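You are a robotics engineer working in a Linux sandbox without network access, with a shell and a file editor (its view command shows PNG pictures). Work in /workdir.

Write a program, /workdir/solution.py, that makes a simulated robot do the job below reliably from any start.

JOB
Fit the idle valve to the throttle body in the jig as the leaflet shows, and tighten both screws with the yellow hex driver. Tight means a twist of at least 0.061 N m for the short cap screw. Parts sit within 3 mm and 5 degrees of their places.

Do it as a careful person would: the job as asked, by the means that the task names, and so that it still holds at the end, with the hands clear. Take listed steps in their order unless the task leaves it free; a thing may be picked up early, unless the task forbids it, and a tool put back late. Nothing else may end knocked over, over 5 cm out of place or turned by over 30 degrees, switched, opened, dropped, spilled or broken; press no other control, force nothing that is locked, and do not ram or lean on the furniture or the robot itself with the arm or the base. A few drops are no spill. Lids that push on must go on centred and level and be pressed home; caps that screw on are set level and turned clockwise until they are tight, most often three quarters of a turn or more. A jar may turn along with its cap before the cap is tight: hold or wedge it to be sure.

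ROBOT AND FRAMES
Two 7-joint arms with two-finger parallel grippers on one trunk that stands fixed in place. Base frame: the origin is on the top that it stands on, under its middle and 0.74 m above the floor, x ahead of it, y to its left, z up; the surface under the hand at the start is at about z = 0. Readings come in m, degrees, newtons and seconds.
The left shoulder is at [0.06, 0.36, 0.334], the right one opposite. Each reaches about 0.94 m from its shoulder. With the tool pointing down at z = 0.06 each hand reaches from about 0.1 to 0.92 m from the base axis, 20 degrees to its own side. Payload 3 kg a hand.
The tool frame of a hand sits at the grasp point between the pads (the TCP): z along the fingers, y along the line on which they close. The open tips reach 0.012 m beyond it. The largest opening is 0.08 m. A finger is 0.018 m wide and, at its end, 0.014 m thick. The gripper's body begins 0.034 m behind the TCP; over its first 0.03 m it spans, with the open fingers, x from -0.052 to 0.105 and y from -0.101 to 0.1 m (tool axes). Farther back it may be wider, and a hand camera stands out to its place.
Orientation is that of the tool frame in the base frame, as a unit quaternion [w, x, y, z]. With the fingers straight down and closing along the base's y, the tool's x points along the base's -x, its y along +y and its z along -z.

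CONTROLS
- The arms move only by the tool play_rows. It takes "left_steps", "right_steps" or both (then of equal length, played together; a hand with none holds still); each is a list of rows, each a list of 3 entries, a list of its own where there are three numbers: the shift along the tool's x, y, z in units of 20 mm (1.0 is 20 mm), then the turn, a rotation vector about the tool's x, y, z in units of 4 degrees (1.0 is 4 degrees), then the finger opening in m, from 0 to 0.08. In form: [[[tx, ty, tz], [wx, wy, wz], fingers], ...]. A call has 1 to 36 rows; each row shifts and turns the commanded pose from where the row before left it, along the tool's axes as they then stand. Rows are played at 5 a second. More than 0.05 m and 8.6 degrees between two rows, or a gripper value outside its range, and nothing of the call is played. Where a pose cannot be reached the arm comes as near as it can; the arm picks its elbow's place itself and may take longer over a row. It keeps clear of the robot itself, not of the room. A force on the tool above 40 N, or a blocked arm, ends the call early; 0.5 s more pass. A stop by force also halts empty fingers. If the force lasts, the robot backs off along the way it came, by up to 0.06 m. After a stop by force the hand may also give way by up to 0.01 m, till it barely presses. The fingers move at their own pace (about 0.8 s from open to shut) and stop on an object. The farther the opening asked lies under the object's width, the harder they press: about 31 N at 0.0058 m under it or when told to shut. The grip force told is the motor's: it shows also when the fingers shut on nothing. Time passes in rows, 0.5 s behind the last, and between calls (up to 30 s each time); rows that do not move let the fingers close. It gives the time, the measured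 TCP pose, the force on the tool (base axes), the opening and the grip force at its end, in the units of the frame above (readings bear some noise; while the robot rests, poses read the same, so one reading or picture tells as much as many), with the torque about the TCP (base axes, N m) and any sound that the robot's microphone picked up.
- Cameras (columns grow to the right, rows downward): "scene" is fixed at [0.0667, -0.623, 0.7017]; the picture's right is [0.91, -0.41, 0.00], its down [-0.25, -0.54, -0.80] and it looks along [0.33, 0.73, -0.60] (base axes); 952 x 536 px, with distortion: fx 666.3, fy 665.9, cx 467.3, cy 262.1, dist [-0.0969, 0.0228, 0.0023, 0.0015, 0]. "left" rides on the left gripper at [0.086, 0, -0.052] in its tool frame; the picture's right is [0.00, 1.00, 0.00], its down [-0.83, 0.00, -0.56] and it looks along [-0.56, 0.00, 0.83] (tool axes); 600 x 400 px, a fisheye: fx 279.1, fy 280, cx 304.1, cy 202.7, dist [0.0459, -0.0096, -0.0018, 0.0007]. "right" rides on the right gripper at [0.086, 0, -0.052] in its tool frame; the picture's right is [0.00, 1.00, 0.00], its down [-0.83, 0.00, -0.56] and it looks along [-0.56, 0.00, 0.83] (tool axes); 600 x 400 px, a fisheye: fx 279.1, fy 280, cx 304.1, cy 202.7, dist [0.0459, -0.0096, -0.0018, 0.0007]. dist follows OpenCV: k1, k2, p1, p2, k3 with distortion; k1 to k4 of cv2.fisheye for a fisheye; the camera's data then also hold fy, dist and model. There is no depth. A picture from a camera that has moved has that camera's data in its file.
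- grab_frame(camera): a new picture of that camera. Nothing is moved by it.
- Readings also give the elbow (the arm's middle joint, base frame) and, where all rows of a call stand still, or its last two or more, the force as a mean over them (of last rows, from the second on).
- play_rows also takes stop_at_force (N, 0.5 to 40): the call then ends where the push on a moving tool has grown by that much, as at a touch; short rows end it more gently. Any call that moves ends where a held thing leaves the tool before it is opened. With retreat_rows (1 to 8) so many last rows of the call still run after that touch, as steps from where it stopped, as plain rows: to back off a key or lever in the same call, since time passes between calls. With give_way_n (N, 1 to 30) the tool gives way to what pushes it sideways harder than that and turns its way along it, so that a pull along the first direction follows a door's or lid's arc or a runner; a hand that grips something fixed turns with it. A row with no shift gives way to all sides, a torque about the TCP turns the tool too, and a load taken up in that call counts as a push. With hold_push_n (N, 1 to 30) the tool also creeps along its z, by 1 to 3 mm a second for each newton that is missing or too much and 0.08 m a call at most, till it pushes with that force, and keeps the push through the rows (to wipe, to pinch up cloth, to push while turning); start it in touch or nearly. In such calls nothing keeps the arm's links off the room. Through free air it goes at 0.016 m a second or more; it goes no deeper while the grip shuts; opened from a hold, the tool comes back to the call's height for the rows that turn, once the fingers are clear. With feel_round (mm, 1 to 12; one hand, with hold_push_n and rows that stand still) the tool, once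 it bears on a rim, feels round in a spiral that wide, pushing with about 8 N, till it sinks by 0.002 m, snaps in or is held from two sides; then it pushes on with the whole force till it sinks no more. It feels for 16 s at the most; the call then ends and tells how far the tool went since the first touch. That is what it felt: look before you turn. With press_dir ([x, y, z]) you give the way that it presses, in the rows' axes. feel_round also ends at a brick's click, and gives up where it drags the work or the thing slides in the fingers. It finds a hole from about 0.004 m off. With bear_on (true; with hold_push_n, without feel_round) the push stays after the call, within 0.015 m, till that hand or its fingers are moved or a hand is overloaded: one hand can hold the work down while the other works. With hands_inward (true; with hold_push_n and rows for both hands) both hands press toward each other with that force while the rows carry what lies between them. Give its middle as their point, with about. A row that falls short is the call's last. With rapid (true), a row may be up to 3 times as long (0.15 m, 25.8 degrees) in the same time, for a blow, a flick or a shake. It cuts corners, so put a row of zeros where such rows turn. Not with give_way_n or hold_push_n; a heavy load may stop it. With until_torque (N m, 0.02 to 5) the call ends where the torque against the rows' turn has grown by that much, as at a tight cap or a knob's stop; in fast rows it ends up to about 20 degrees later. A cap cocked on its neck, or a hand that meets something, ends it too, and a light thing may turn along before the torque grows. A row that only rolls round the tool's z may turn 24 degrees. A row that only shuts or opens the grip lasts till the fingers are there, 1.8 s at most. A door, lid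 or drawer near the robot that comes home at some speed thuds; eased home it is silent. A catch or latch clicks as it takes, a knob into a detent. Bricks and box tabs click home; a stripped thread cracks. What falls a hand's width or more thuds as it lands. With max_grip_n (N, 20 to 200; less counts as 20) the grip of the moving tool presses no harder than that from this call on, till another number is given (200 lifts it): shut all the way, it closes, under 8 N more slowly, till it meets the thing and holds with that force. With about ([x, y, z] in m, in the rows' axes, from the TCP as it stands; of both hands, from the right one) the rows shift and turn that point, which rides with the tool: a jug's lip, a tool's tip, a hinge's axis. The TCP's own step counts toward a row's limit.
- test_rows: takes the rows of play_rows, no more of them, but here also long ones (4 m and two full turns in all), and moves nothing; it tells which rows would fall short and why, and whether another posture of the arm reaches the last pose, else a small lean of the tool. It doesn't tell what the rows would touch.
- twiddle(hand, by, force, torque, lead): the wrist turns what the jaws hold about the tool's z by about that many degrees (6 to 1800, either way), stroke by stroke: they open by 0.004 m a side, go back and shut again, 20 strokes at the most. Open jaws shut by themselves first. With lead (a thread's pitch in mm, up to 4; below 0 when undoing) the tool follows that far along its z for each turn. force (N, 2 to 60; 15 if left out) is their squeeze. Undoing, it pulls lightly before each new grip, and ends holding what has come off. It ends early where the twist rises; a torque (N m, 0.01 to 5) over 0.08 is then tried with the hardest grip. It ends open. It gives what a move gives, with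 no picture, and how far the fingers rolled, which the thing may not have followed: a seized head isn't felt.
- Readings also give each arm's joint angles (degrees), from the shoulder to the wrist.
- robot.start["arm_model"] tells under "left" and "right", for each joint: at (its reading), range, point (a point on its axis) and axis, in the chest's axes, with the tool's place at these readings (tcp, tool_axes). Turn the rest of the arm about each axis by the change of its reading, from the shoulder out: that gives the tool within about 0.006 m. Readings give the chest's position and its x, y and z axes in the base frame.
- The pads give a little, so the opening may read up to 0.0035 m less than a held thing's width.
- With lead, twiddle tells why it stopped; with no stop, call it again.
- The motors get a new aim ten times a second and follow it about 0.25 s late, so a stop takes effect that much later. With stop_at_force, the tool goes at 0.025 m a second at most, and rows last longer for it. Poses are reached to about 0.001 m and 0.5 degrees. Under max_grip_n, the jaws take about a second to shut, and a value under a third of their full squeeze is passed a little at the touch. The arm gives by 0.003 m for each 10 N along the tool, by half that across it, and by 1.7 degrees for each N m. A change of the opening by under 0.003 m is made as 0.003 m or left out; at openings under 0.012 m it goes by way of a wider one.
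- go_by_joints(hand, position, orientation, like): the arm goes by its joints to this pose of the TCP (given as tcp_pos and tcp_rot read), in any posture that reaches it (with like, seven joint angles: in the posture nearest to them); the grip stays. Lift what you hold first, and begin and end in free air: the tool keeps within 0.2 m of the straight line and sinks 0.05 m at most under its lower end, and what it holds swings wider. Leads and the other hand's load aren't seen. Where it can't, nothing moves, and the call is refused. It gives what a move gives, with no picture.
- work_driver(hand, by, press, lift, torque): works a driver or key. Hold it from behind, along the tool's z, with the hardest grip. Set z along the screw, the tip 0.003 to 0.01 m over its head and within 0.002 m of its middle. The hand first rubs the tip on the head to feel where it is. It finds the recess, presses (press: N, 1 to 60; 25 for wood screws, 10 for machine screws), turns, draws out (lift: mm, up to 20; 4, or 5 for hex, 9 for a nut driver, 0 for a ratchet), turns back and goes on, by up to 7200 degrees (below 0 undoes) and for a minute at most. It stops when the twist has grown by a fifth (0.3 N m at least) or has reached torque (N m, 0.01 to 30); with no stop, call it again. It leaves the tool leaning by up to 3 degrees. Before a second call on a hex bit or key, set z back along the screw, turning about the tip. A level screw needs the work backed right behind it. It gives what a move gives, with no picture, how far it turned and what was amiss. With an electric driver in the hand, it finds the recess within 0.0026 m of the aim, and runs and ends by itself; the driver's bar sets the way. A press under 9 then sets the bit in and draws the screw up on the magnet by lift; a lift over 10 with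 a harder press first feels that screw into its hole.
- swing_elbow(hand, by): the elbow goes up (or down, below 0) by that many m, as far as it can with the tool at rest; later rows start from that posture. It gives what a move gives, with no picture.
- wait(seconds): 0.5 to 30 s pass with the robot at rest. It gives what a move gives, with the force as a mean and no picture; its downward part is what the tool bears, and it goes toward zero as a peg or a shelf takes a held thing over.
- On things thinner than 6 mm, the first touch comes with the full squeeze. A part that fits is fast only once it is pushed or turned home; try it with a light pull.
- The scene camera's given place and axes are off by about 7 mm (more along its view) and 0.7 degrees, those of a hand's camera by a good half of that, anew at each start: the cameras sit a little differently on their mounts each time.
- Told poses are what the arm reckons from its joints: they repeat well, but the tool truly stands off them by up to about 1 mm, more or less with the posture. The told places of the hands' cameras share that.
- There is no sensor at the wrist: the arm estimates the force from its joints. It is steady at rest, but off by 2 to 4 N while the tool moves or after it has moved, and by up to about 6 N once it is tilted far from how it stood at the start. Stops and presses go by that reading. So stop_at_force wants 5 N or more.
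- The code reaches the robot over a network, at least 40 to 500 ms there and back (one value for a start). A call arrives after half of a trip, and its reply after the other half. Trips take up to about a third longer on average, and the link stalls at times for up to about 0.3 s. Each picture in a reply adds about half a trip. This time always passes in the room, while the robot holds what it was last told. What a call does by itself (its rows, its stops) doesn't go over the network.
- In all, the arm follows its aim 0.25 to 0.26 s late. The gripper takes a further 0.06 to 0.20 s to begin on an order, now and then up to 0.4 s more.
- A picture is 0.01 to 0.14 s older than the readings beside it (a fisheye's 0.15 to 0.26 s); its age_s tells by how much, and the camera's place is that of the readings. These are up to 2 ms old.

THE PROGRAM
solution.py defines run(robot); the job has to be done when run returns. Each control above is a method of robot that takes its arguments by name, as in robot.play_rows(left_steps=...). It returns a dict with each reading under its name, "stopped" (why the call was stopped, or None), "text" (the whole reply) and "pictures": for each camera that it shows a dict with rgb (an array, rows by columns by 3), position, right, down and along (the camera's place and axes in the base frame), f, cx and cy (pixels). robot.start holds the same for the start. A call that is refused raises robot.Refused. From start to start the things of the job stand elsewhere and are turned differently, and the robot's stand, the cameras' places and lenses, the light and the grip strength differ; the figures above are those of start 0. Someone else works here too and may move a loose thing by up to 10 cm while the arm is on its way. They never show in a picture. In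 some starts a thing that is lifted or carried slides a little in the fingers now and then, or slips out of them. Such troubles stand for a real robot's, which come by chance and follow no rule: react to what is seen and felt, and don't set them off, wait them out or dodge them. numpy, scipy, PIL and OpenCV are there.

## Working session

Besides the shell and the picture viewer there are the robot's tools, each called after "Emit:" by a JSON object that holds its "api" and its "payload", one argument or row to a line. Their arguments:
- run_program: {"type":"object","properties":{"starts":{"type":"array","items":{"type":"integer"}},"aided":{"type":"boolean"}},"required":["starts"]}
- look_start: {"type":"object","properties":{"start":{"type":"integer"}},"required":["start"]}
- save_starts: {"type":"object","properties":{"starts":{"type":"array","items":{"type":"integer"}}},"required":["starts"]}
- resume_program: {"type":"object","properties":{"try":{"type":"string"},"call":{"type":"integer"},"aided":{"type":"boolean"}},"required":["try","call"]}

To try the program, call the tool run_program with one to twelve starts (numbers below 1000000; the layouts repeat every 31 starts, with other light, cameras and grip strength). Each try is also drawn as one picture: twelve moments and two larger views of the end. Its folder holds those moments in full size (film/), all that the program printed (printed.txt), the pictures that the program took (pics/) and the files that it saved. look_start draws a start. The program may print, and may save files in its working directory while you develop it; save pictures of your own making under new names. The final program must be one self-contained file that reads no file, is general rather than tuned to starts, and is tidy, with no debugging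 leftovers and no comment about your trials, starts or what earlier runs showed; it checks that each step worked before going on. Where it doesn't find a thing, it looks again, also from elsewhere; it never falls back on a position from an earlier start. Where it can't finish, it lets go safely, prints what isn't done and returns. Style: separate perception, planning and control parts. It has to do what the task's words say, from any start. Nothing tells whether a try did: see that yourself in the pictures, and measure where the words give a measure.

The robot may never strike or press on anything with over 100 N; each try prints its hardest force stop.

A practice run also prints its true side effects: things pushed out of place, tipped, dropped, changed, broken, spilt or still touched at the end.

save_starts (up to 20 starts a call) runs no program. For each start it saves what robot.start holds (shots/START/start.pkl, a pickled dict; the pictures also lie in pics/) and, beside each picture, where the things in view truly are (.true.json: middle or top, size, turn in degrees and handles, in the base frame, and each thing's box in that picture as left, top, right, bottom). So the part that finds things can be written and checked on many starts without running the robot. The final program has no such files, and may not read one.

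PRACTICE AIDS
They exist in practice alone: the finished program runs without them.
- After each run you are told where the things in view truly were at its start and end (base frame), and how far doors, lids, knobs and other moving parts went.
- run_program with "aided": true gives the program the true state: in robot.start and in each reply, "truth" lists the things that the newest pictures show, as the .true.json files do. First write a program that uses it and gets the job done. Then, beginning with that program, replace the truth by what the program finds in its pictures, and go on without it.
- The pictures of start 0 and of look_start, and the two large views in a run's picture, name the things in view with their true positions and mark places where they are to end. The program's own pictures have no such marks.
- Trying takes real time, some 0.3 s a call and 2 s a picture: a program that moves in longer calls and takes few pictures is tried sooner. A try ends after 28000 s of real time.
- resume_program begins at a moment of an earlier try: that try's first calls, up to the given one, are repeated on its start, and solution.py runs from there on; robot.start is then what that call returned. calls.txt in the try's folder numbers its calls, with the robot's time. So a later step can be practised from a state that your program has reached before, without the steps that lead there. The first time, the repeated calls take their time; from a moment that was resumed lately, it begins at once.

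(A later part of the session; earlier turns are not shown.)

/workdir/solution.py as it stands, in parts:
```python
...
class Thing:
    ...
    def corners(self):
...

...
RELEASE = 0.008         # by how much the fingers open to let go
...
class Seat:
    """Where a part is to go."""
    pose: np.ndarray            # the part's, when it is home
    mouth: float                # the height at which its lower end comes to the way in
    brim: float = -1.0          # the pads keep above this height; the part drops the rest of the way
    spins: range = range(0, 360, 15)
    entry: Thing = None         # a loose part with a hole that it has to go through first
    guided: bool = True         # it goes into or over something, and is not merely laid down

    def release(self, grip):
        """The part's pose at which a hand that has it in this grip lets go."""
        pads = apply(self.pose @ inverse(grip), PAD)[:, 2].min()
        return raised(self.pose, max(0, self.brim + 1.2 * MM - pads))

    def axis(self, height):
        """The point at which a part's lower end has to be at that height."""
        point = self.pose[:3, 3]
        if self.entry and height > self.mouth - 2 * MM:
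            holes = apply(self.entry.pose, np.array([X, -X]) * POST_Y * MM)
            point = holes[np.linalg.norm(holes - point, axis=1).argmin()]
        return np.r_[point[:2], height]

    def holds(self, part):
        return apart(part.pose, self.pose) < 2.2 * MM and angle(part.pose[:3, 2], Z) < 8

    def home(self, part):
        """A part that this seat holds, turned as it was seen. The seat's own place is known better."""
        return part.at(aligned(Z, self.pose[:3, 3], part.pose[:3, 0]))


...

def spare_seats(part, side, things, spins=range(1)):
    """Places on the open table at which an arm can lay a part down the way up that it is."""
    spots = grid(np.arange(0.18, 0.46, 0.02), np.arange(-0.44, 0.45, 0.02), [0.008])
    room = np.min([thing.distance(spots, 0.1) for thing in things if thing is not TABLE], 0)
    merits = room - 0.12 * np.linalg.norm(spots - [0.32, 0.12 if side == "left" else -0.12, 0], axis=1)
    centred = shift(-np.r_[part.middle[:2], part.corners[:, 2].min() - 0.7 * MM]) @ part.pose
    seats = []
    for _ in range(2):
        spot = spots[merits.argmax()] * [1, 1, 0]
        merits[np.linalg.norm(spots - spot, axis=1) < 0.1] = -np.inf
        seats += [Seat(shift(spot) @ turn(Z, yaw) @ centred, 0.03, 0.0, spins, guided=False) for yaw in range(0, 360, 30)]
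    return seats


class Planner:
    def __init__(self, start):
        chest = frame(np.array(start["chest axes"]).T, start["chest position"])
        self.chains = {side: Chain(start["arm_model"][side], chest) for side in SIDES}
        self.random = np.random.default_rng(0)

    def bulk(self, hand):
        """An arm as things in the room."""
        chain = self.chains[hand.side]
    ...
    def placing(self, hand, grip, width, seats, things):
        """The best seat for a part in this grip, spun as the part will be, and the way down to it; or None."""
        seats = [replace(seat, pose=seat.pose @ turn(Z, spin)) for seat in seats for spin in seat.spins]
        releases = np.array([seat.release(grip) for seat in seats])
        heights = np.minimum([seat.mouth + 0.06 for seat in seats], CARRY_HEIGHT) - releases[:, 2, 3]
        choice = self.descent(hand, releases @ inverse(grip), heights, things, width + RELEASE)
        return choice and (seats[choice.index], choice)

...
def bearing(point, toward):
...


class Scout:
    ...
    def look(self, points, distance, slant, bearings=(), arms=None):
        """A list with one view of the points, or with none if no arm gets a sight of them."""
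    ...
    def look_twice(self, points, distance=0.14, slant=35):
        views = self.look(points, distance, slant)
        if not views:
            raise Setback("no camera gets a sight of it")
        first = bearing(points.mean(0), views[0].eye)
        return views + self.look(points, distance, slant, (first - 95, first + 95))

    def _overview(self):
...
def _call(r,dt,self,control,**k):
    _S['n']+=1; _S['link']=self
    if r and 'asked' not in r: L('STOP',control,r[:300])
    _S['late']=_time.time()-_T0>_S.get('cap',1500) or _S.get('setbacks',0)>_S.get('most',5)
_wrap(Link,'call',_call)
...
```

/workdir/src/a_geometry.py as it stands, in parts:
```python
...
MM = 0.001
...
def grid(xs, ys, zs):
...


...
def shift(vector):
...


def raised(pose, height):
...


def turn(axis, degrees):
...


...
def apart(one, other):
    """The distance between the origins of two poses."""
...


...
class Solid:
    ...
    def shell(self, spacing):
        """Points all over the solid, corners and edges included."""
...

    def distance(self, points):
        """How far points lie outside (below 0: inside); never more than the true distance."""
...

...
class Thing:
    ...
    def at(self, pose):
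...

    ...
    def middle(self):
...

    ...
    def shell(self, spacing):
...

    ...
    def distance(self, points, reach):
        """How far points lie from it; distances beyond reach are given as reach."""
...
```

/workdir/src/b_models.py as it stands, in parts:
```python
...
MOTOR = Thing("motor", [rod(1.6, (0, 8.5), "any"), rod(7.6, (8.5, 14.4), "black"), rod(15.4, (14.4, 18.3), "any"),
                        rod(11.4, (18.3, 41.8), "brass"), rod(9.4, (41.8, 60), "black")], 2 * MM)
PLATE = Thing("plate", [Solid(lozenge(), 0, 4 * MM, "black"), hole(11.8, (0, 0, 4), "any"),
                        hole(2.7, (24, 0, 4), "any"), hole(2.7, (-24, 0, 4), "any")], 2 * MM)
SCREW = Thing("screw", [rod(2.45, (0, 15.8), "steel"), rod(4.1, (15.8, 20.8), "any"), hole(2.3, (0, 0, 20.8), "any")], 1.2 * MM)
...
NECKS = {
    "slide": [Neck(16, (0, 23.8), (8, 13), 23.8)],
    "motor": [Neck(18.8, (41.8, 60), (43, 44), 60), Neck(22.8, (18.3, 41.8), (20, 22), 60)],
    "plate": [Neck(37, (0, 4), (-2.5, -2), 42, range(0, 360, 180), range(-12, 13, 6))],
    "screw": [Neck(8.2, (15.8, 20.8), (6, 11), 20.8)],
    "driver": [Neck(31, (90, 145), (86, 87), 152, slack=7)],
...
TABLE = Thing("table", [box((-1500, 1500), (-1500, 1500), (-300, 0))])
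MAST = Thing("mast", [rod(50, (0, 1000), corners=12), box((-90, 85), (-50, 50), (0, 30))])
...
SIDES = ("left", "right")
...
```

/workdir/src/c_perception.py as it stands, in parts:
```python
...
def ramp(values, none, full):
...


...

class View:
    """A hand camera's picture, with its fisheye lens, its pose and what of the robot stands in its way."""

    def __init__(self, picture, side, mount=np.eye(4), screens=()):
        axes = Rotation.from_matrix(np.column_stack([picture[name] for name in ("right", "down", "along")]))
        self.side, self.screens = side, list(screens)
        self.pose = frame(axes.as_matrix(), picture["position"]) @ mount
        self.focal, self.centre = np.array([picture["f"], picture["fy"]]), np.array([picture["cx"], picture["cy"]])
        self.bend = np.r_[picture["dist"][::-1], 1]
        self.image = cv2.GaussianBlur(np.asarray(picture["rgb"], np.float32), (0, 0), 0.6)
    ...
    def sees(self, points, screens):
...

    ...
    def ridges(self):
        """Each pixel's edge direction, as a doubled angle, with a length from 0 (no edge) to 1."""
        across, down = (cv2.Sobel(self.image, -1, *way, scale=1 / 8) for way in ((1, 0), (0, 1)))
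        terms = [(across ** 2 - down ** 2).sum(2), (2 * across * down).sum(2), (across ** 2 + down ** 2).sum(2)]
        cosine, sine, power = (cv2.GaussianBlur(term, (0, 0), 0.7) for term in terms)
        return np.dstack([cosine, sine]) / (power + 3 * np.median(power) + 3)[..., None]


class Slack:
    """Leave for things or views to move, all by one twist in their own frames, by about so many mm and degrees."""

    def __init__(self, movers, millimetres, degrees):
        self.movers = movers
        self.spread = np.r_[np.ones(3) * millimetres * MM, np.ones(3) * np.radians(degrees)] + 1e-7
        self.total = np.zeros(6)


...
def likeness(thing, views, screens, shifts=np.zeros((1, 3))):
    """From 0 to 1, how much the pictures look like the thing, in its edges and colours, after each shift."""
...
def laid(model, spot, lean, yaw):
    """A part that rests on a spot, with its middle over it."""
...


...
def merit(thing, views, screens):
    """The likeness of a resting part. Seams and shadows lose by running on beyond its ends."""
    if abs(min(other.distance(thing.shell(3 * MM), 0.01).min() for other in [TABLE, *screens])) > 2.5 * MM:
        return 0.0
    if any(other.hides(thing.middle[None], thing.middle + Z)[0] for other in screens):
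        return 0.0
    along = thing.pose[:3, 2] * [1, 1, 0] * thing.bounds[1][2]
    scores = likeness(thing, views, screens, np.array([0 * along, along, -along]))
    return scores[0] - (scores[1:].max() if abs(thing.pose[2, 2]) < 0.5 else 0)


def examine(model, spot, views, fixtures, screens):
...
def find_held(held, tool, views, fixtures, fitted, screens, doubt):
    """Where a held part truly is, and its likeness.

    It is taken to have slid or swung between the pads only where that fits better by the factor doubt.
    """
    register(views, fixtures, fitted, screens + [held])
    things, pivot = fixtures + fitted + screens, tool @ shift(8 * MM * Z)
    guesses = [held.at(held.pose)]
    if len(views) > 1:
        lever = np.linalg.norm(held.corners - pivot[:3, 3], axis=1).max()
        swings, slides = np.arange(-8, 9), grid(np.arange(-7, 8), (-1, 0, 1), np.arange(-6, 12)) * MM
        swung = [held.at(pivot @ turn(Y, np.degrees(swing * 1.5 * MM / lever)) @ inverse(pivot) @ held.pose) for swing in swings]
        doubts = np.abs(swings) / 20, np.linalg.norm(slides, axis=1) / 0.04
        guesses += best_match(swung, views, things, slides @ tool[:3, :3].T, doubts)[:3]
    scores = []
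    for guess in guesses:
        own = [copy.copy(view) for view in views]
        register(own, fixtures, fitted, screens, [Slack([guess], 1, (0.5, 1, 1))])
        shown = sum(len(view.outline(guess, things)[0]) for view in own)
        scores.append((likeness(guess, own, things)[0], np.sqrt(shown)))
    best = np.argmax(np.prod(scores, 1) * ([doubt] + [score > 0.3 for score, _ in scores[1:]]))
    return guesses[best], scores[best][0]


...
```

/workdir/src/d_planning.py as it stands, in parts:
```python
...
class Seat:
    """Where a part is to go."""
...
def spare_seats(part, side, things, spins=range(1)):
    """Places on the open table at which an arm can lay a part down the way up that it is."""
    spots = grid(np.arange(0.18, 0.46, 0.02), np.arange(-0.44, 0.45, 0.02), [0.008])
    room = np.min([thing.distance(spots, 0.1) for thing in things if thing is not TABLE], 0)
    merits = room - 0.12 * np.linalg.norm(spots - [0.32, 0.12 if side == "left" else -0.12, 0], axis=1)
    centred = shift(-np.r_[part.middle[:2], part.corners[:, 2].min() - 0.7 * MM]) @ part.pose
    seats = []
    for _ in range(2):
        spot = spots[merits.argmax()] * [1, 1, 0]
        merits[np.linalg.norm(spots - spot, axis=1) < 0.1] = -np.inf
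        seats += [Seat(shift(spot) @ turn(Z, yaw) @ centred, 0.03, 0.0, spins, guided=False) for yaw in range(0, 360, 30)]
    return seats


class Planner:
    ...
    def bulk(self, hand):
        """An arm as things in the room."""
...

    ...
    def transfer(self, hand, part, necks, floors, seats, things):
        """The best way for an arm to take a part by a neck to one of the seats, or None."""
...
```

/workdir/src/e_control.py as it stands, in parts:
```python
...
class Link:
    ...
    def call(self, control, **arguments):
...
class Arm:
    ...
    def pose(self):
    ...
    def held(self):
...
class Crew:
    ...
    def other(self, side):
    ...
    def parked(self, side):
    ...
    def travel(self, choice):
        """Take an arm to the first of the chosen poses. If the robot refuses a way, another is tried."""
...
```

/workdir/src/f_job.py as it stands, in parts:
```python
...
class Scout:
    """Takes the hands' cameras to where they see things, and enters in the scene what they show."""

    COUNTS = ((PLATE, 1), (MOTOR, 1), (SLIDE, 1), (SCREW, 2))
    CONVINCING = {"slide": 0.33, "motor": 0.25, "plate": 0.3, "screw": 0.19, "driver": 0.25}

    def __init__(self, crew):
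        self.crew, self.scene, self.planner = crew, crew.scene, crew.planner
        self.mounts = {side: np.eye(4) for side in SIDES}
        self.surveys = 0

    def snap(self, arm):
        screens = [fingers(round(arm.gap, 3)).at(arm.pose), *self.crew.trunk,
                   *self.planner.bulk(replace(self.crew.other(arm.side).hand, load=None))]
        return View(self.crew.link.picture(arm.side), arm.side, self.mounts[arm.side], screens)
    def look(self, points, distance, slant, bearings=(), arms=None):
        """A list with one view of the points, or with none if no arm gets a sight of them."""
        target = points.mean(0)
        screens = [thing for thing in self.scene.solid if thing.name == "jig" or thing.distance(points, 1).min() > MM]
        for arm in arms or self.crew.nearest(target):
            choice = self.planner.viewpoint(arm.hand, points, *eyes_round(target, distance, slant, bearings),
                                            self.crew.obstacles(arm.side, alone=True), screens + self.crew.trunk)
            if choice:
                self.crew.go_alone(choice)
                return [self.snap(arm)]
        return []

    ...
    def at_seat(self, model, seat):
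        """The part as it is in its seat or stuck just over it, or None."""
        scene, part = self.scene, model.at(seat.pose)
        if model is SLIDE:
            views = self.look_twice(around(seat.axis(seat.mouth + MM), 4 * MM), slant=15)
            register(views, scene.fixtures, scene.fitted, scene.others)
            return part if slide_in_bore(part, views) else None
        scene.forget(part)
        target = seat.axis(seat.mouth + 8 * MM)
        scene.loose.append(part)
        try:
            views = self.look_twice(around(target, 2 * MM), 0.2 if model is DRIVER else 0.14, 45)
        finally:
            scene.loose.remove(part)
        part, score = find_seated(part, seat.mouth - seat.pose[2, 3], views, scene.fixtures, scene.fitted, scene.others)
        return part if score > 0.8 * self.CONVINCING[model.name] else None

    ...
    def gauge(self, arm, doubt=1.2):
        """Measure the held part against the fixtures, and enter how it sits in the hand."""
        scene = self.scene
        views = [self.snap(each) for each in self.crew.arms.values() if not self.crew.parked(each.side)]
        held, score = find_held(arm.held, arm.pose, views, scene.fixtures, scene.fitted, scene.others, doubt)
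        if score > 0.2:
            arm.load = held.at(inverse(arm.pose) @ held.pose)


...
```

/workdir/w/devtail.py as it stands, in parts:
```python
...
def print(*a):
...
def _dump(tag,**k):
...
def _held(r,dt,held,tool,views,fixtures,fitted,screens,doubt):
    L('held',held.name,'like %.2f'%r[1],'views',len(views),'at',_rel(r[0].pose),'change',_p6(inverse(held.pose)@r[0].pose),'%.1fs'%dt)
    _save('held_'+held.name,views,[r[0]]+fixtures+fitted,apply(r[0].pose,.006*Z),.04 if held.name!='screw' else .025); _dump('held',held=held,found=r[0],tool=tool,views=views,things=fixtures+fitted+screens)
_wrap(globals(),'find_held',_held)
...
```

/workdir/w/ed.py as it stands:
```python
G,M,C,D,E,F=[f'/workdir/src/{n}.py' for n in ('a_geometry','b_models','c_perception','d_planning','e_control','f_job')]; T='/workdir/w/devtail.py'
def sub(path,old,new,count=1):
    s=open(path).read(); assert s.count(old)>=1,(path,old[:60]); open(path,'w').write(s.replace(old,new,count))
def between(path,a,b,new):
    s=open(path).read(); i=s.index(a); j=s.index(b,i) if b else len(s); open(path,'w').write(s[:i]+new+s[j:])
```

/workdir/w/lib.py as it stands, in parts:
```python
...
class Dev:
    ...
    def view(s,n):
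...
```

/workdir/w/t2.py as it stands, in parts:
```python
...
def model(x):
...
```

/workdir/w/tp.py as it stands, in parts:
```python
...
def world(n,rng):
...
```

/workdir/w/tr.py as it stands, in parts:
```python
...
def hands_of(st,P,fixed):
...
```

```bash
cd /workdir && grep -h -E "\] (seated|held|in bore|last look)" runs/027_start1/log.txt runs/027_start47/log.txt runs/029_start47/log.txt | cut -c1-150 | awk '{$1="";$2="";$3="";print}' | sort | cut -c1-130 | head -90; cat w/tr.py | head -40
```

```text
   held driver like 0.45 views 2 at [ 0.55 -24.17 131.14] ax[-0.1 -0.3 57.3] x46 change [-0.26 -0.4 0.77 0.31 0.25 -0.07] 1.3s
   held driver like 0.56 views 2 at [ 1.76 24.53 130.57] ax[ 0.3 0.1 57.3] x-131 change [-0.79 0.72 -0.15 -0.04 -0.2 0.1 ] 1.4s
   held driver like 0.62 views 2 at [ 0.85 24.38 130.63] ax[-0.2 -0.3 57.3] x49 change [ 0.55 -0.38 0.28 -0.2 -0.27 -0.1 ] 1.3s
   held driver like 0.63 views 2 at [ 41.21 -259.97 62.86] ax[-0.2 0.1 57.3] x91 change [ 0.19 -0.91 0.71 -0.18 0.19 -0.28] 1.1s
   held driver like 0.67 views 2 at [ 0.66 -25.46 131.23] ax[ 0.8 0.7 57.3] x-134 change [ 0.27 1.19 -0.12 -0.02 -0.88 0.19] 1.3s
   held motor like 0.54 views 2 at [ 0.34 0.74 104.24] ax[ 0.3 0.1 57.3] x-135 change [ 0.06 -0.14 -0.28 -0.13 -0.41 -0.11] 0.8s
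   held motor like 0.56 views 2 at [ -0.17 -0.12 113.01] ax[ 0.3 -0.3 57.3] x-135 change [ 0.48 0.03 -0.66 -0.49 -0.18 -0.1 ] 0.7s
   held motor like 0.57 views 2 at [ 0.11 0.31 103.97] ax[-0.1 0. 57.3] x45 change [-0. -0.12 0.11 -0.07 -0.19 -0.04] 0.7s
   held motor like 0.59 views 2 at [ 0.35 -0.37 112.78] ax[-0. 1.9 57.3] x45 change [ 0.4 -0.53 -0.7 -1.32 1.14 0.03] 0.7s
   held plate like 0.46 views 2 at [ 0.05 -0.56 149.05] ax[-0.7 5.6 57. ] x90 change [-0.24 -0.15 -0.92 -0.45 5.75 0.16] 0.7s
   held plate like 0.51 views 2 at [ 0.1 -0.11 158.68] ax[-0.3 -0.6 57.3] x90 change [-0.07 -0.24 -0.14 -0.35 -0.56 -0.02] 0.7s
   held plate like 0.57 views 2 at [ -0.19 -0.21 158.44] ax[-0.5 1.6 57.3] x-90 change [ 0.04 0.01 -0.17 0.48 -1.62 -0.03] 0.6s
   held plate like 0.58 views 2 at [ -0.18 0.5 149.67] ax[-0.4 -0.1 57.3] x-90 change [-0.05 0.11 0.37 0.42 0.39 -0.14] 0.7s
   held screw like 0.00 views 1 at [ -9. 22.51 109.98] ax[ 0.1 0.6 57.3] x90 change [-0.02 -0.1 0.34 0.03 0.49 0.01] 0.2s
   held screw like 0.13 views 2 at [ -3.72 20.47 112.56] ax[ 2.2 4.3 57.1] x60 change [-5.36 1.5 4.44 -0.01 4.67 0. ] 0.5s
   held screw like 0.14 views 1 at [ -8.12 14.69 109.89] ax[ 0. 11.9 56. ] x90 change [-6.28 -0.17 1.93 -0.08 12.15 -0.06] 0.3s
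   held screw like 0.18 views 2 at [ -3.79 14.12 115.35] ax[10.5 18.5 53.2] x60 change [-9.36 -1.23 3.85 0.04 21.8 0.04] 0.5s
   held screw like 0.19 views 1 at [ -7.66 16.77 112.28] ax[-0.1 17. 54.7] x90 change [-4.53 -0.09 3.65 0.01 17.12 -0.11] 0.2s
   held screw like 0.23 views 1 at [ -7.59 20.58 110.99] ax[ 0. 0.3 57.3] x90 change [-0.55 0.26 1.44 0.09 0.42 0.03] 0.2s
   held screw like 0.23 views 1 at [ -8.07 22.63 108.68] ax[-0.2 -4.4 57.1] x90 change [ 0.56 -0.44 -1.2 -0.02 -4.35 -0. ] 0.3s
   held screw like 0.27 views 1 at [ -0.54 27.77 110.46] ax[ 0.3 -12.2 56. ] x90 change [ 4.42 0.24 1.25 0.01 -12.26 0.1 ] 0
   held screw like 0.29 views 1 at [ -8.63 23.9 107.87] ax[ 0.1 -3.6 57.2] x90 change [ 1.99 0.06 -0.63 0.13 -3.58 0.05] 0.2s
   held screw like 0.30 views 1 at [ -9.29 22.24 108.63] ax[-0.4 -4.8 57.1] x90 change [ 2.36 -0.49 -4.42 -0.06 -4.78 0.03] 0.2s
   held screw like 0.30 views 2 at [ 0.34 -24.67 122.01] ax[-0.1 0.1 57.3] x-60 change [ 0.12 0.65 0.31 -0.06 -0.07 0. ] 1.0s
   held screw like 0.31 views 1 at [ -9.14 22.76 108.62] ax[-0. -3.7 57.2] x90 change [ 1.28 -0.31 0. -0.02 -3.38 0.03] 0.3s
   held screw like 0.33 views 1 at [ -7.25 18.78 109.33] ax[ 0.1 7.8 56.8] x90 change [-3.38 -0.21 1.09 0.03 7.93 -0. ] 0.2s
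   held screw like 0.35 views 2 at [ -7.12 25.79 111.75] ax[ 0.1 -4.6 57.1] x90 change [ 4.83 -1.43 -2.49 0.02 -4.78 0.01] 0.5s
   held screw like 0.36 views 1 at [ -8.38 22.44 109.58] ax[-0.2 -3.4 57.2] x90 change [ 1.17 -0.08 0.55 0.03 -3.38 0.01] 0.2s
   held screw like 0.36 views 1 at [ -8.93 22.08 108.66] ax[-0.1 -4.6 57.1] x90 change [ 1.73 0.05 -1.83 -0.03 -4.9 0.02] 0.2s
   held screw like 0.38 views 2 at [ -8.61 21.44 122.23] ax[ 0.1 -1.3 57.3] x90 change [ 0.18 0.14 1.14 -0.11 -1.08 -0.01] 0.5s
   held screw like 0.39 views 1 at [ -8.46 22.88 111.07] ax[-0.2 -1. 57.3] x90 change [ 1.62 -0.01 -1. -0.1 -1.16 -0.01] 0.2s
   held screw like 0.40 views 1 at [ -9.12 17.6 108.08] ax[-0. 4.1 57.2] x90 change [-3.17 0.22 -0.18 0.06 4.07 -0.01] 0.2s
   held screw like 0.44 views 1 at [ -0.15 26.4 107.46] ax[ 0.1 -3.6 57.2] x90 change [ 1.1 0.01 -0.19 0.07 -3.35 0.04] 0.2s
   held screw like 0.44 views 2 at [ -4.39 -15.49 125.81] ax[ 15.9 -28.1 47.3] x120 change [ 10.93 -0.62 4.59 -0.1 -34.36 -0.03]
   held screw like 0.45 views 1 at [ -8.11 23.27 110.5 ] ax[-0.4 -4.3 57.1] x90 change [ 1.64 0.34 -1.47 -0.08 -4.13 0. ] 0.3s
   held screw like 0.45 views 2 at [ -9.57 17.01 114.87] ax[ 0. 4.8 57.1] x90 change [-4.23 1.06 2.91 -0. 5.02 -0.01] 0.5s
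   held screw like 0.46 views 1 at [ -6.82 26.49 122.53] ax[ 0.1 -11.9 56. ] x90 change [ 4.17 0.02 1.23 0.11 -12.09 0.03] 0
   held screw like 0.46 views 1 at [ -9.41 22.39 109.53] ax[-0.2 0.7 57.3] x90 change [0.82 0.16 1.17 0.01 0.56 0. ] 0.3s
   held screw like 0.48 views 2 at [ -0.4 23.39 122.58] ax[-0.3 -0.1 57.3] x60 change [ 0.23 0.08 1.15 0.02 -0.27 0.01] 1.0s
   held screw like 0.51 views 1 at [ 1.08 25.63 107.89] ax[ 0.2 -3.5 57.2] x90 change [ 2.38 0.01 -0.35 0.01 -3.67 0.02] 0.2s
   held screw like 0.51 views 2 at [ 0.09 22.49 121.85] ax[-0.2 0.3 57.3] x60 change [ 0.07 -0.25 0.77 -0.04 0.35 0. ] 0.9s
   held screw like 0.53 views 2 at [ 4.89 35.03 105.98] ax[-15.1 -26.2 48.7] x60 change [ 13.06 1.34 2.35 -0.01 -32.08 -0.05] 0
   held screw like 0.55 views 1 at [ -8.58 24.49 120.47] ax[ 0.3 -12.4 55.9] x90 change [ 3.34 0.24 -0.7 0.34 -12.54 0.08] 0
   held screw like 0.57 views 2 at [ -0.19 22.79 121.67] ax[ 0.4 1.3 57.3] x60 change [-0.22 -0.72 0.53 -0.16 1.26 -0.01] 0.5s
   held slide like 0.30 views 1 at [ 5.02 -3.84 102.39] ax[ 3.1 -6. 56.9] x-60 change [ 5.9 1.01 2.55 0.17 6.46 -0.01] 0.3s
   held slide like 0.31 views 1 at [ 0.04 -0.19 99.28] ax[-0.1 -0.3 57.3] x-60 change [ 0.14 -0.03 -0. 0.02 -0.11 0.06] 0.2s
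   held slide like 0.33 views 1 at [ 0.49 -0.24 101.76] ax[-8.6 15.3 54.5] x-60 change [ 0.11 0.01 -2.36 -0.26 -17.82 0.04] 0.3s
   held slide like 0.33 views 1 at [-0.1 -0.02 99.77] ax[-0. -0.3 57.3] x-60 change [-0.02 0.37 0.08 0.05 0.17 0.05] 0.3s
   held slide like 0.33 views 1 at [-0.2 -0.06 99.39] ax[ 0. -0.4 57.3] x-60 change [ 0.39 0.23 -0.03 0.12 -0.02 0.06] 0.3s
   held slide like 0.33 views 1 at [-0.2 0.27 99.82] ax[ 0.1 -0.3 57.3] x-60 change [-0.13 -0.12 -0.01 0.02 0.07 0.05] 0.3s
   held slide like 0.34 views 1 at [-0.42 0.68 99.59] ax[-0.1 -0.2 57.3] x-60 change [-0.34 -0.44 0.3 -0.06 -0.08 0.04] 0.3s
   held slide like 0.40 views 1 at [ -0.35 1.92 100.03] ax[ 1.7 -2.9 57.2] x-60 change [-1.76 -0.25 0.23 -0.11 3.15 0.1 ] 0.3s
   held slide like 0.46 views 1 at [ -2.81 4.76 111.96] ax[ 6.9 -11.8 55.6] x-60 change [-5.63 -0.01 -1.37 0.03 13.89 0.1 ] 0.2s
   held slide like 0.47 views 1 at [ -0.68 1.12 100.57] ax[ 1.1 -2.2 57.2] x-60 change [-1.26 -0.58 -0.55 -0.01 2.59 0.1 ] 0.2s
   held slide like 0.47 views 2 at [ 0.54 1.44 101.42] ax[-2. -3. 57.2] x60 change [ 2.49 0.67 0.67 -0.02 -3.67 -0.06] 0.5s
   held slide like 0.49 views 1 at [ -0.5 -1.62 100.87] ax[-0.2 0.3 57.3] x-60 change [ 1.04 -0.23 -0.44 -0.08 -0.26 0.04] 0.3s
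   held slide like 0.50 views 2 at [ 0.17 -1.24 101.33] ax[ 0.5 1.2 57.3] x60 change [-0.68 -0.25 -1.18 -0.03 1.03 0.07] 0.6s
   held slide like 0.50 views 2 at [ 0.78 -0.82 101.43] ax[ 0.1 0.6 57.3] x60 change [-0.63 -0.43 -0.11 -0.17 0.61 -0.05] 0.5s
   held slide like 0.52 views 2 at [ 1.04 -0.2 113.39] ax[-0.4 -0.2 57.3] x60 change [ 0.39 -0.06 0.11 -0.39 -0.37 -0.03] 0.5s
   held slide like 0.54 views 2 at [ 0.71 -0.98 104.12] ax[ 0.5 1.4 57.3] x60 change [-0.58 -0.14 0.16 -0.25 1.41 -0.08] 0.5s
   held slide like 0.56 views 1 at [ 1.59 -0.13 98.85] ax[ 0.1 -0.4 57.3] x-60 change [-0.15 -0.1 -0.51 0.03 0.36 0.02] 0.3s
   held slide like 0.65 views 1 at [ 0.06 -0.08 99.05] ax[-1.3 2.2 57.2] x-60 change [ 1.12 0.22 -0.13 0.02 -2.13 -0.01] 0.3s
   in bore True [1.0, 1.0] hole 0.30
   in bore True [1.0, 1.0] hole 0.30
   last look [ 0. -1.1 -0. ] like 0.55
   last look [ 0.04 0.11 -0. ] like 0.86
   last look [ 0.1 0.17 -0. ] like 0.78
   last look [ 0.14 0.36 -0. ] like 0.29
   last look [ 0.46 -0.64 0. ] like 0.43
   last look [ 0.73 0.73 -0. ] like 0.91
   last look [ 0.74 0.37 -0. ] like 0.51
   last look [ 0.84 -0.79 -0. ] like 0.57
   last look [-0.35 0.43 -0. ] like 0.85
   last look [-0.76 -0.28 -0. ] like 0.76
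   last look [-0.9 -1.08 -0. ] like 0.61
   last look [-0.91 0.12 0. ] like 0.49
   last look [-1.37 -0.49 0. ] like 0.21
   last look [-1.37 0.94 0. ] like 0.66
   last look [-1.95 0.88 -0. ] like 0.69
   last look [0.04 0.03 0. ] like 0.80
   last look [0.08 0.59 0. ] like 0.52
   last look [0.63 0.26 0. ] like 0.50
   seated driver like 0.68 at [ 40.29 -260.34 4.97] ax[-0.2 -0. 57.3] x91 0.5s
   seated driver like 0.71 at [ 39.95 -260.31 4.8 ] ax[-0.5 -0.9 57.3] x91 0.4s
   seated motor like 0.64 at [-0.57 -0.04 87.39] ax[-0. 0. 57.3] x44 0.3s
   seated motor like 0.67 at [ 0.24 0.05 87.37] ax[-0.1 -0.1 57.3] x-134 0.3s
   seated plate like 0.61 at [ -0.24 -1.15 104.48] ax[ 4.6 -0.3 57.1] x-89 0.4s
   seated plate like 0.62 at [ -0.12 -0.17 105.03] ax[-1.2 -0.6 57.3] x90 0.4s
   seated screw like 0.01 at [-0.71 22. 95.96] ax[-0.5 1.1 57.3] x90 0.4s
   seated screw like 0.02 at [-0.81 21.93 99.56] ax[-0.6 -0.1 57.3] x90 0.4s
from tp import *
def hands_of(st,P,fixed):
    hands={}
    for side,way in (('left',1),('right',-1)):
        poses=np.array([aligned(-Z,(0.3,0.52*way,0.38),heading(a)) for a in (180,150,210)])
        hands[side]=Hand(side,P.choose(Hand(side,np.radians(st[side+'_joint angles']),.08),poses[:,None],np.zeros(3),fixed+[LOW_AIR]).posture,.08)
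    return hands
if __name__=='__main__':
 for n in map(int,sys.argv[1:]):
    st,B,F,leaf,parts,drv=world(n,np.random.default_rng(0)); P=Planner(st); fixed=[TABLE,MAST]+[c.pedestal for c in P.chains.values()]; hands=hands_of(st,P,fixed)
    posts=[Seat(B@shift([0,y*.0241,.0975]),.1094,.1094) for y in (-1,1)]
    things=fixed+F+[leaf,drv,MOTOR.at(raised(B,.0871)),PLATE.at(raised(B,.1054)@turn(Z,90))]
    for p in parts:
        if p.name!='screw': continue
        fl=floor_under(p.middle[None],F)[0]; line=f'{n} {((p.middle-B[:3,3])*1000).round()[:2]} '; t0=time.time()
        def best(part,necks,seats):
            res=[P.transfer(hands[s],part,necks,fl,seats,things+P.bulk(hands['left' if s=='right' else 'right'])) for s in SIDES]
            return min([r.cost for r in res if r],default=None)
        for yaw in range(0,360,45):
            q=laid(SCREW,np.r_[p.middle[:2],fl],84,yaw)
            if min(f.distance(q.shell(.002),.01).min() for f in F)<-.0005: line+=' ---'; continue
            c=best(q,NECKS['screw'],posts[:1]),best(q,NECKS['screw'],posts[1:])
            line+=' '+'/'.join('%.0f'%x if x else 'X' for x in c)
            if None in c and not best(q,NECKS['screw'],spare_seats(SCREW,things[1:])): line+='!'
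        d,nk=bundle(p,fl); c=best(d,[nk],spare_seats(d,things[1:]))
        print(line,' bundle',c and round(c,1),'%.0fs'%(time.time()-t0),flush=True)
```

```bash
cd /workdir
python3 - <<'EOF'
exec(open('/workdir/w/ed.py').read())
sub(C,'''class View:
    """A hand camera's picture''','''def structure(image):
    """Each pixel's edge direction, as a doubled angle that is as long as the edge is strong, and that strength."""
    across, down = (cv2.Sobel(image, -1, *way, scale=1 / 8) for way in ((1, 0), (0, 1)))
    terms = np.dstack([(across ** 2 - down ** 2).sum(2), (2 * across * down).sum(2), (across ** 2 + down ** 2).sum(2)])
    terms = cv2.GaussianBlur(terms, (0, 0), 0.7)
    return terms[..., :2], terms[..., 2:]


class View:
    """A hand camera's picture''')
between(C,'''        across, down = (cv2.Sobel(self.image''','''

class Slack''','''        directions, power = structure(self.image)
        return directions / (power + 3 * np.median(power) + 3)

    def subtract(self, backdrop):
        """Leave out the edges that an earlier view from the same place shows too."""
        news = structure(self.image - backdrop.image)[1] / (structure(self.image)[1] + 1e-3)
        self.ridges = self.ridges * news.clip(0, 1)
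''')
sub(C,'''        scores.append((likeness(guess, own, things)[0], np.sqrt(shown)))
''','''        scores.append((likeness(guess, own, things)[0], np.sqrt(shown), np.exp(-apart(guess.pose, held.pose) / 0.03)))
''')
sub(C,"[score > 0.3 for score, _ in scores[1:]]","[score > 0.25 for score, *_ in scores[1:]]")
sub(C,'''    along = thing.pose[:3, 2] * [1, 1, 0] * thing.bounds[1][2]
    scores = likeness(thing, views, screens, np.array([0 * along, along, -along]))
    return scores[0] - (scores[1:].max() if abs(thing.pose[2, 2]) < 0.5 else 0)
''','''    along = thing.pose[:3, 2] * [1, 1, 0] * thing.bounds[1][2]
    scores = likeness(thing, views, screens, np.array([0 * along, along, -along]))
    shown = max(view.sees(thing.shell(3 * MM) + MM * Z, screens).mean() for view in views)
    return (scores[0] - (scores[1:].max() if abs(thing.pose[2, 2]) < 0.5 else 0)) * ramp(shown, 0.2, 0.6)
''')
sub(F,"        self.surveys = 0\n","        self.surveys = 0\n        self.backdrop = None    # what the watching camera saw before the held part came into its view\n")
sub(F,'''        if choice:
            with contextlib.suppress(Setback):
                self.crew.travel(choice)
''','''        self.backdrop = None
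        if choice:
            with contextlib.suppress(Setback):
                self.crew.travel(choice)
                self.crew.link.call("wait", seconds=0.5)
                self.backdrop = self.snap(watcher)
''')
sub(F,'''        views = [self.snap(each) for each in self.crew.arms.values() if not self.crew.parked(each.side)]
''','''        views = [self.snap(arm)]
        if self.backdrop:
            views.append(self.snap(self.crew.other(arm.side)))
            views[1].subtract(self.backdrop)
''')
sub(F,"return part if score > 0.8 * self.CONVINCING[model.name] else None","return part if score > self.SEATED else None")
sub(F,'''"driver": 0.25}
''','''"driver": 0.25}
    SEATED = 0.27
''')
sub(T,"_dump('held',held=held,","_dump('held',backdrop=_S['job'].scout.backdrop,held=held,")
EOF
cat w/tp.py | head -50; cat src/a_geometry.py | sed -n 1,80p
```

```text
from lib import *
def layout(n):
    st=pickle.load(open(f'/workdir/shots/{n}/start.pkl','rb')); T={}
    for f in glob.glob(f'/workdir/shots/{n}/pics/*.true.json'):
        j=json.load(open(f)); j=j if isinstance(j,list) else j.get('things',j)
        for t in j: T[(t['name'],tuple(t['centre']))]=t
    return st,list(T.values())
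def world(n,rng):
    st,T=layout(n); d=dict(truth=T); dr=tru(d,'driver'); pl=tru(d,'plate')
    B=shift([dr[0]['centre'][0]-.04,dr[0]['centre'][1]+.26,0]) if dr else shift([pl[0]['centre'][0]+.07,pl[0]['centre'][1]-.2,0])
    F=[JIG.at(B),HOLDERS.at(B)]; parts=[]
    for m in (SLIDE,MOTOR,PLATE,SCREW):
        for t in tru(d,m.name):
            c=np.array(t['centre']); fl=floor_under(c[None],F)[0] if m is not PLATE else .014
            lean=min(RESTS[m.name],key=lambda l:abs(l-t['tilt']))
            parts.append(laid(m,np.r_[c[:2],fl],lean,t['yaw'] if lean==0 else rng.uniform(0,360)))
    return st,B,F,true_leaflet(d),parts,DRIVER.at(B@shift([.04,-.26,.004])@turn(Z,90))
if __name__=='__main__':
  for n in map(int,sys.argv[1:]):
    rng=np.random.default_rng(n); st,B,F,leaf,parts,drv=world(n,rng); P=Planner(st); fixed=[TABLE,MAST]+[c.pedestal for c in P.chains.values()]
    hands={}
    for side,way in (('left',1),('right',-1)):
        poses=np.array([aligned(-Z,(0.3,0.52*way,0.38),heading(a)) for a in (180,150,210)])
        hands[side]=Hand(side,P.choose(Hand(side,np.radians(st[side+'_joint angles']),.08),poses[:,None],np.zeros(3),fixed+[LOW_AIR]).posture,.08)
    posts=[Seat(B@shift([0,y*.0241,.0975]),.1094,.1094) for y in (-1,1)]
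    seats={'slide':[Seat(raised(B,.07),.1015,.1015)],'motor':[Seat(raised(B,.0871),.1015)],'plate':[Seat(raised(B,.1054)@turn(Z,90),.147,spins=range(0,360,180))],'screw':posts}
    fitted=[]; line=f'{n} bore {B[:2,3]}'
    while parts:
        p=parts.pop(0); t0=time.time(); res=[]
        for side in SIDES:
            oth=P.bulk(hands['left' if side=='right' else 'right'])
            r=P.transfer(hands[side],p,NECKS[p.name],floor_under(p.middle[None],F)[0],seats[p.name],fixed+F+[leaf,drv]+parts+fitted+oth)
            if r: res.append(r)
        if not res: line+=f'\n   {p.name} NONE {(p.middle-B[:3,3])*1000} ax {p.pose[:3,2]}'; seat=seats[p.name][0]
        else:
            r=min(res,key=lambda r:r.cost); seat=r.seat
            line+=f'\n   {p.name} {r.pick.side}{len(res)} c{r.cost:.1f} w{r.neck.width} o{r.opening*1000:.0f} lean{np.degrees(np.arctan2(-r.grip[0,2],-r.grip[2,2])):.0f} org{(r.grip[:3,3]*1000).round(1)} pickc{r.pick.cost:.1f} tilt{angle(r.pick.poses[1][:3,2],-Z):.0f} placec{r.place.cost:.1f} rel{seat.release(r.grip)[2,3]*1000:.1f} {time.time()-t0:.0f}s'
        if p.name!='slide': fitted.append(p.at(seat.pose))
        seats[p.name]=[s for s in seats[p.name] if apart(s.pose,seat.pose)>.01]
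    print(line,flush=True)
"""Fit the idle valve to the throttle body in the jig and tighten both screws.

The order is the leaflet's: slide, stepper motor, retaining plate, two screws, hex driver.

Parts of the program: geometry, models, perception, planning, control, and the job itself.
Lengths are in metres (shapes are drawn in millimetres); poses are 4 x 4 matrices.
"""
import contextlib
import copy
import functools
import itertools
from dataclasses import dataclass, replace

import cv2
import numpy as np
from scipy.optimize import least_squares
from scipy.spatial.transform import Rotation

# ======================================================================================
# Geometry
# ======================================================================================

MM = 0.001
X, Y, Z = np.eye(3)


def unit(vector):
    return vector / np.linalg.norm(vector, axis=-1, keepdims=True)


def heading(degrees):
    """The level unit vector that lies so many degrees to the left of x."""
    return np.array([np.cos(np.radians(degrees)), np.sin(np.radians(degrees)), 0.0])


def grid(xs, ys, zs):
    return np.stack(np.meshgrid(xs, ys, zs, indexing="ij"), -1).reshape(-1, 3).astype(float)


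def frame(axes=np.eye(3), at=(0, 0, 0)):
    pose = np.eye(4)
    pose[:3, :3], pose[:3, 3] = axes, at
    return pose


def shift(vector):
    return frame(at=vector)


def raised(pose, height):
    return shift(height * Z) @ pose


def turn(axis, degrees):
    return twist(np.r_[0, 0, 0, np.radians(degrees) * axis])


def twist(change):
    """The pose made of a shift and a rotation vector, six numbers in all."""
    return frame(cv2.Rodrigues(np.asarray(change[3:], float))[0], change[:3])


def difference(start, end):
    """The six numbers for which start @ twist(numbers) is end."""
    step = inverse(start) @ end
    return np.r_[step[:3, 3], Rotation.from_matrix(step[:3, :3]).as_rotvec()]


def inverse(pose):
    return frame(pose[:3, :3].T, -pose[:3, :3].T @ pose[:3, 3])


def apply(pose, points):
    """Points carried by a pose, or by each of a stack of poses, which may have points of their own."""
    if pose.ndim == 2:
        return points @ pose[:3, :3].T + pose[:3, 3]
    return points @ pose[:, :3, :3].transpose(0, 2, 1) + pose[:, None, :3, 3]


def aligned(axis, at, side=X):
```

```bash
cd /workdir && python3 - <<'EOF'
exec(open('/workdir/w/ed.py').read())
sub(D,"spots = grid(np.arange(0.18, 0.46, 0.02), np.arange(-0.44, 0.45, 0.02), [0.008])","spots = grid(np.arange(0.25, 0.5, 0.015), np.arange(-0.42, 0.43, 0.015), [0.008])")
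sub(D,"room = np.min([thing.distance(spots, 0.1) for thing in things if thing is not TABLE], 0)","room = np.min([thing.distance(spots, 0.08) for thing in things if thing is not TABLE], 0).clip(None, 0.08)")
EOF
cat > w/t14.py <<'EOF'
from tp import *
from tr import hands_of
for n in map(int,sys.argv[1:]):
    st,B,F,leaf,parts,drv=world(n,np.random.default_rng(0)); P=Planner(st); fixed=[TABLE,MAST]+[c.pedestal for c in P.chains.values()]; hands=hands_of(st,P,fixed)
    posts=[Seat(B@shift([0,y*.0241,.0975]),.1094,.1094) for y in (-1,1)]
    things=fixed+F+[leaf,drv,MOTOR.at(raised(B,.0871)),PLATE.at(raised(B,.1054)@turn(Z,90))]
    def best(part,seats):
        res=[P.transfer(hands[s],part,NECKS['screw'],[0],seats,things+P.bulk(hands['left' if s=='right' else 'right'])) for s in SIDES]
        return min([r.cost for r in res if r],default=None)
    line=f'{n} bore {(B[:2,3]*1000).round()}'; t0=time.time()
    for side in SIDES:
        seats=spare_seats(laid(SCREW,0*Z,84,0),side,things)
        for k in (0,12):
            line+=f'\n  {side} {(SCREW.at(seats[k].pose).middle[:2]*1000).round()}'
            for s in seats[k:k+12:3]:
                q=SCREW.at(raised(s.pose,-.0007)); c=best(q,posts[:1]),best(q,posts[1:])
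                line+=' '+'/'.join('%.0f'%x if x else 'X' for x in c)
    print(line,'%.0fs'%(time.time()-t0),flush=True)
EOF
cd w; (OMP_NUM_THREADS=1 python3 t14.py 16 1 > /tmp/o1 &  OMP_NUM_THREADS=1 python3 t14.py 8 24 > /tmp/o2; wait); cat /tmp/o1 /tmp/o2
```

```text
16 bore [ 360. -175.]
  left [280. 165.] 6/4 6/5 7/6 7/5
  left [370. 210.] 6/4 6/5 7/6 7/5
  right [ 250. -120.] X/X 8/7 7/7 10/6
  right [280. 165.] 6/4 6/5 7/6 7/5 59s
1 bore [310. -25.]
  left [445. 270.] 6/5 7/6 6/5 6/5
  left [325. 360.] 7/6 6/6 X/X 12/11
  right [ 340. -180.] 8/6 X/X 8/7 X/X
  right [ 460. -315.] 7/7 X/X X/X 9/7 38s
8 bore [360.  25.]
  left [250. 105.] X/X 7/6 7/7 7/6
  left [280. 360.] 8/7 7/6 X/X X/X
  right [ 385. -135.] 8/6 X/X 6/6 9/9
  right [ 295. -315.] 8/7 6/6 6/6 7/7 36s
24 bore [ 310. -125.]
  left [325. 255.] 6/5 6/5 7/6 7/5
  left [445. 240.] X/6 X/X 8/6 8/8
  right [ 340. -285.] X/7 X/X X/6 X/X
  right [ 460. -345.] X/X X/X X/8 X/X 29s
```

```bash
cd /workdir && python3 - <<'EOF'
exec(open('/workdir/w/ed.py').read())
between(D,"    spots = grid(np.arange(0.25, 0.5","    centred = ",'''    spots = grid(np.arange(0.25, 0.5, 0.015), np.arange(-0.42, 0.43, 0.015), [0])
    merits = -0.04 * np.linalg.norm(spots - [0.35, 0.1 if side == "left" else -0.1, 0], axis=1)
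    for height, wanted in ((0.008, 0.02), (0.008, 0.05), (0.08, 0.135)):      # for the part, the fingers and the palm
        room = np.min([thing.distance(spots + height * Z, wanted) for thing in things if thing is not TABLE], 0)
        merits += 0.1 * np.minimum(room / wanted, 1)
''')
sub(D,"spot = spots[merits.argmax()] * [1, 1, 0]","spot = spots[merits.argmax()]")
EOF
cd w; (OMP_NUM_THREADS=1 python3 t14.py 16 1 17 > /tmp/o1 &  OMP_NUM_THREADS=1 python3 t14.py 8 24 25 > /tmp/o2; wait); cat /tmp/o1 /tmp/o2
```

```text
16 bore [ 360. -175.]
  left [355. 255.] 6/5 6/5 7/6 7/5
  left [460. 255.] 6/5 7/5 7/5 7/5
  right [355. 255.] 6/5 6/5 7/6 7/5
  right [460. 255.] 6/5 7/5 7/5 7/5 70s
1 bore [310. -25.]
  left [355. 405.] 7/6 6/6 7/7 15/15
  left [460. 405.] 7/6 6/6 6/5 6/5
  right [355. 405.] 7/6 6/6 7/7 15/15
  right [460. 405.] 7/6 6/6 6/5 6/5 47s
17 bore [310. -25.]
  left [355. 405.] 7/6 6/6 7/7 15/15
  left [490. 420.] 7/6 7/6 6/5 6/5
  right [ 490. -270.] 7/5 7/6 7/7 8/6
  right [355. 405.] 7/6 6/6 7/7 15/15 43s
8 bore [360.  25.]
  left [ 355. -405.] 7/7 6/6 X/X 15/15
  left [ 460. -405.] 6/6 6/6 7/7 7/6
  right [ 355. -405.] 7/7 6/6 X/X 15/15
  right [ 460. -405.] 6/6 6/6 7/7 7/6 42s
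24 bore [ 310. -125.]
  left [355. 315.] 6/5 7/5 X/6 7/6
  left [460. 315.] 7/6 7/6 7/6 7/6
  right [355. 315.] 6/5 7/5 X/6 7/6
  right [460. 315.] 7/6 7/6 7/6 7/6 62s
25 bore [360. -75.]
  left [355. 360.] 6/6 7/6 8/7 9/9
  left [460. 375.] 7/6 7/6 7/5 7/5
  right [355. 360.] 6/6 7/6 8/7 9/9
  right [460. 375.] 7/6 7/6 7/5 7/5 49s
```

```bash
cd /workdir && python3 - <<'EOF'
exec(open('/workdir/w/ed.py').read())
between(D,"def spare_seats(","class Planner",'''def spare_seats(part, side, things, spins=range(1)):
    """Places on the open table at which an arm can lay a part down the way up that it is, the roomiest first."""
    spots = grid(np.arange(0.25, 0.5, 0.015), np.arange(-0.42, 0.43, 0.015), [0])
    away = np.linalg.norm(spots - [0.35, 0.1 if side == "left" else -0.1, 0], axis=1)
    merits = np.zeros(len(spots))
    for height, wanted in ((0.008, 0.02), (0.008, 0.05), (0.08, 0.135)):      # for the part, the fingers and the palm
        room = np.min([thing.distance(spots + height * Z, wanted) for thing in things if thing is not TABLE], 0)
        merits += np.minimum(room / wanted, 1)
    centred = shift(-np.r_[part.middle[:2], part.corners[:, 2].min() - 0.7 * MM]) @ part.pose
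    seats = []
    for rank, weight in enumerate((0.4, 0.4, 3)):
        spot = spots[(merits - weight * away).argmax()]
        merits[np.linalg.norm(spots - spot, axis=1) < 0.1] = -np.inf
        seats += [Seat(shift(spot) @ turn(Z, yaw) @ centred, 0.03, 0.0, spins, guided=False, cost=rank ** 2)
                  for yaw in range(0, 360, 30)]
    return seats


''')
sub(D,'''is not merely laid down
''','''is not merely laid down
    cost: float = 0.0
''')
sub(D,"heights, things, width + RELEASE)\n","heights, things, width + RELEASE,\n                              np.array([seat.cost for seat in seats]))\n")
sub(T,"_S.get('cap',1500)","_S.get('cap',2600)")
sub(T,"_S.get('most',5)","_S.get('most',8)")
sub(F,'''        first = bearing(points.mean(0), views[0].eye)
        return views + self.look(points, distance, slant, (first - 95, first + 95))
''','''        first = bearing(points.mean(0), views[0].eye)
        return views + self.look(points, distance, slant, (first - 95, first + 95))
''')
EOF
./build.sh dev && python3 -c "import ast;ast.parse(open('solution.py').read())" && cat build.sh && nproc
```

```text
2252 lines
#!/bin/bash
# usage: build.sh [dev]
cd /workdir
python3 - "$@" <<'PY'
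import sys
parts=[open(f'src/{n}.py').read().strip('\n') for n in ('a_geometry','b_models','c_perception','d_planning','e_control','f_job')]
s='\n\n\n'.join(parts)+'\n'
for extra in sys.argv[1:]: s+=open(f'w/{extra}tail.py').read()
open('solution.py','w').write(s); compile(s,'solution.py','exec'); print(len(s.splitlines()),'lines')
PY
2
```

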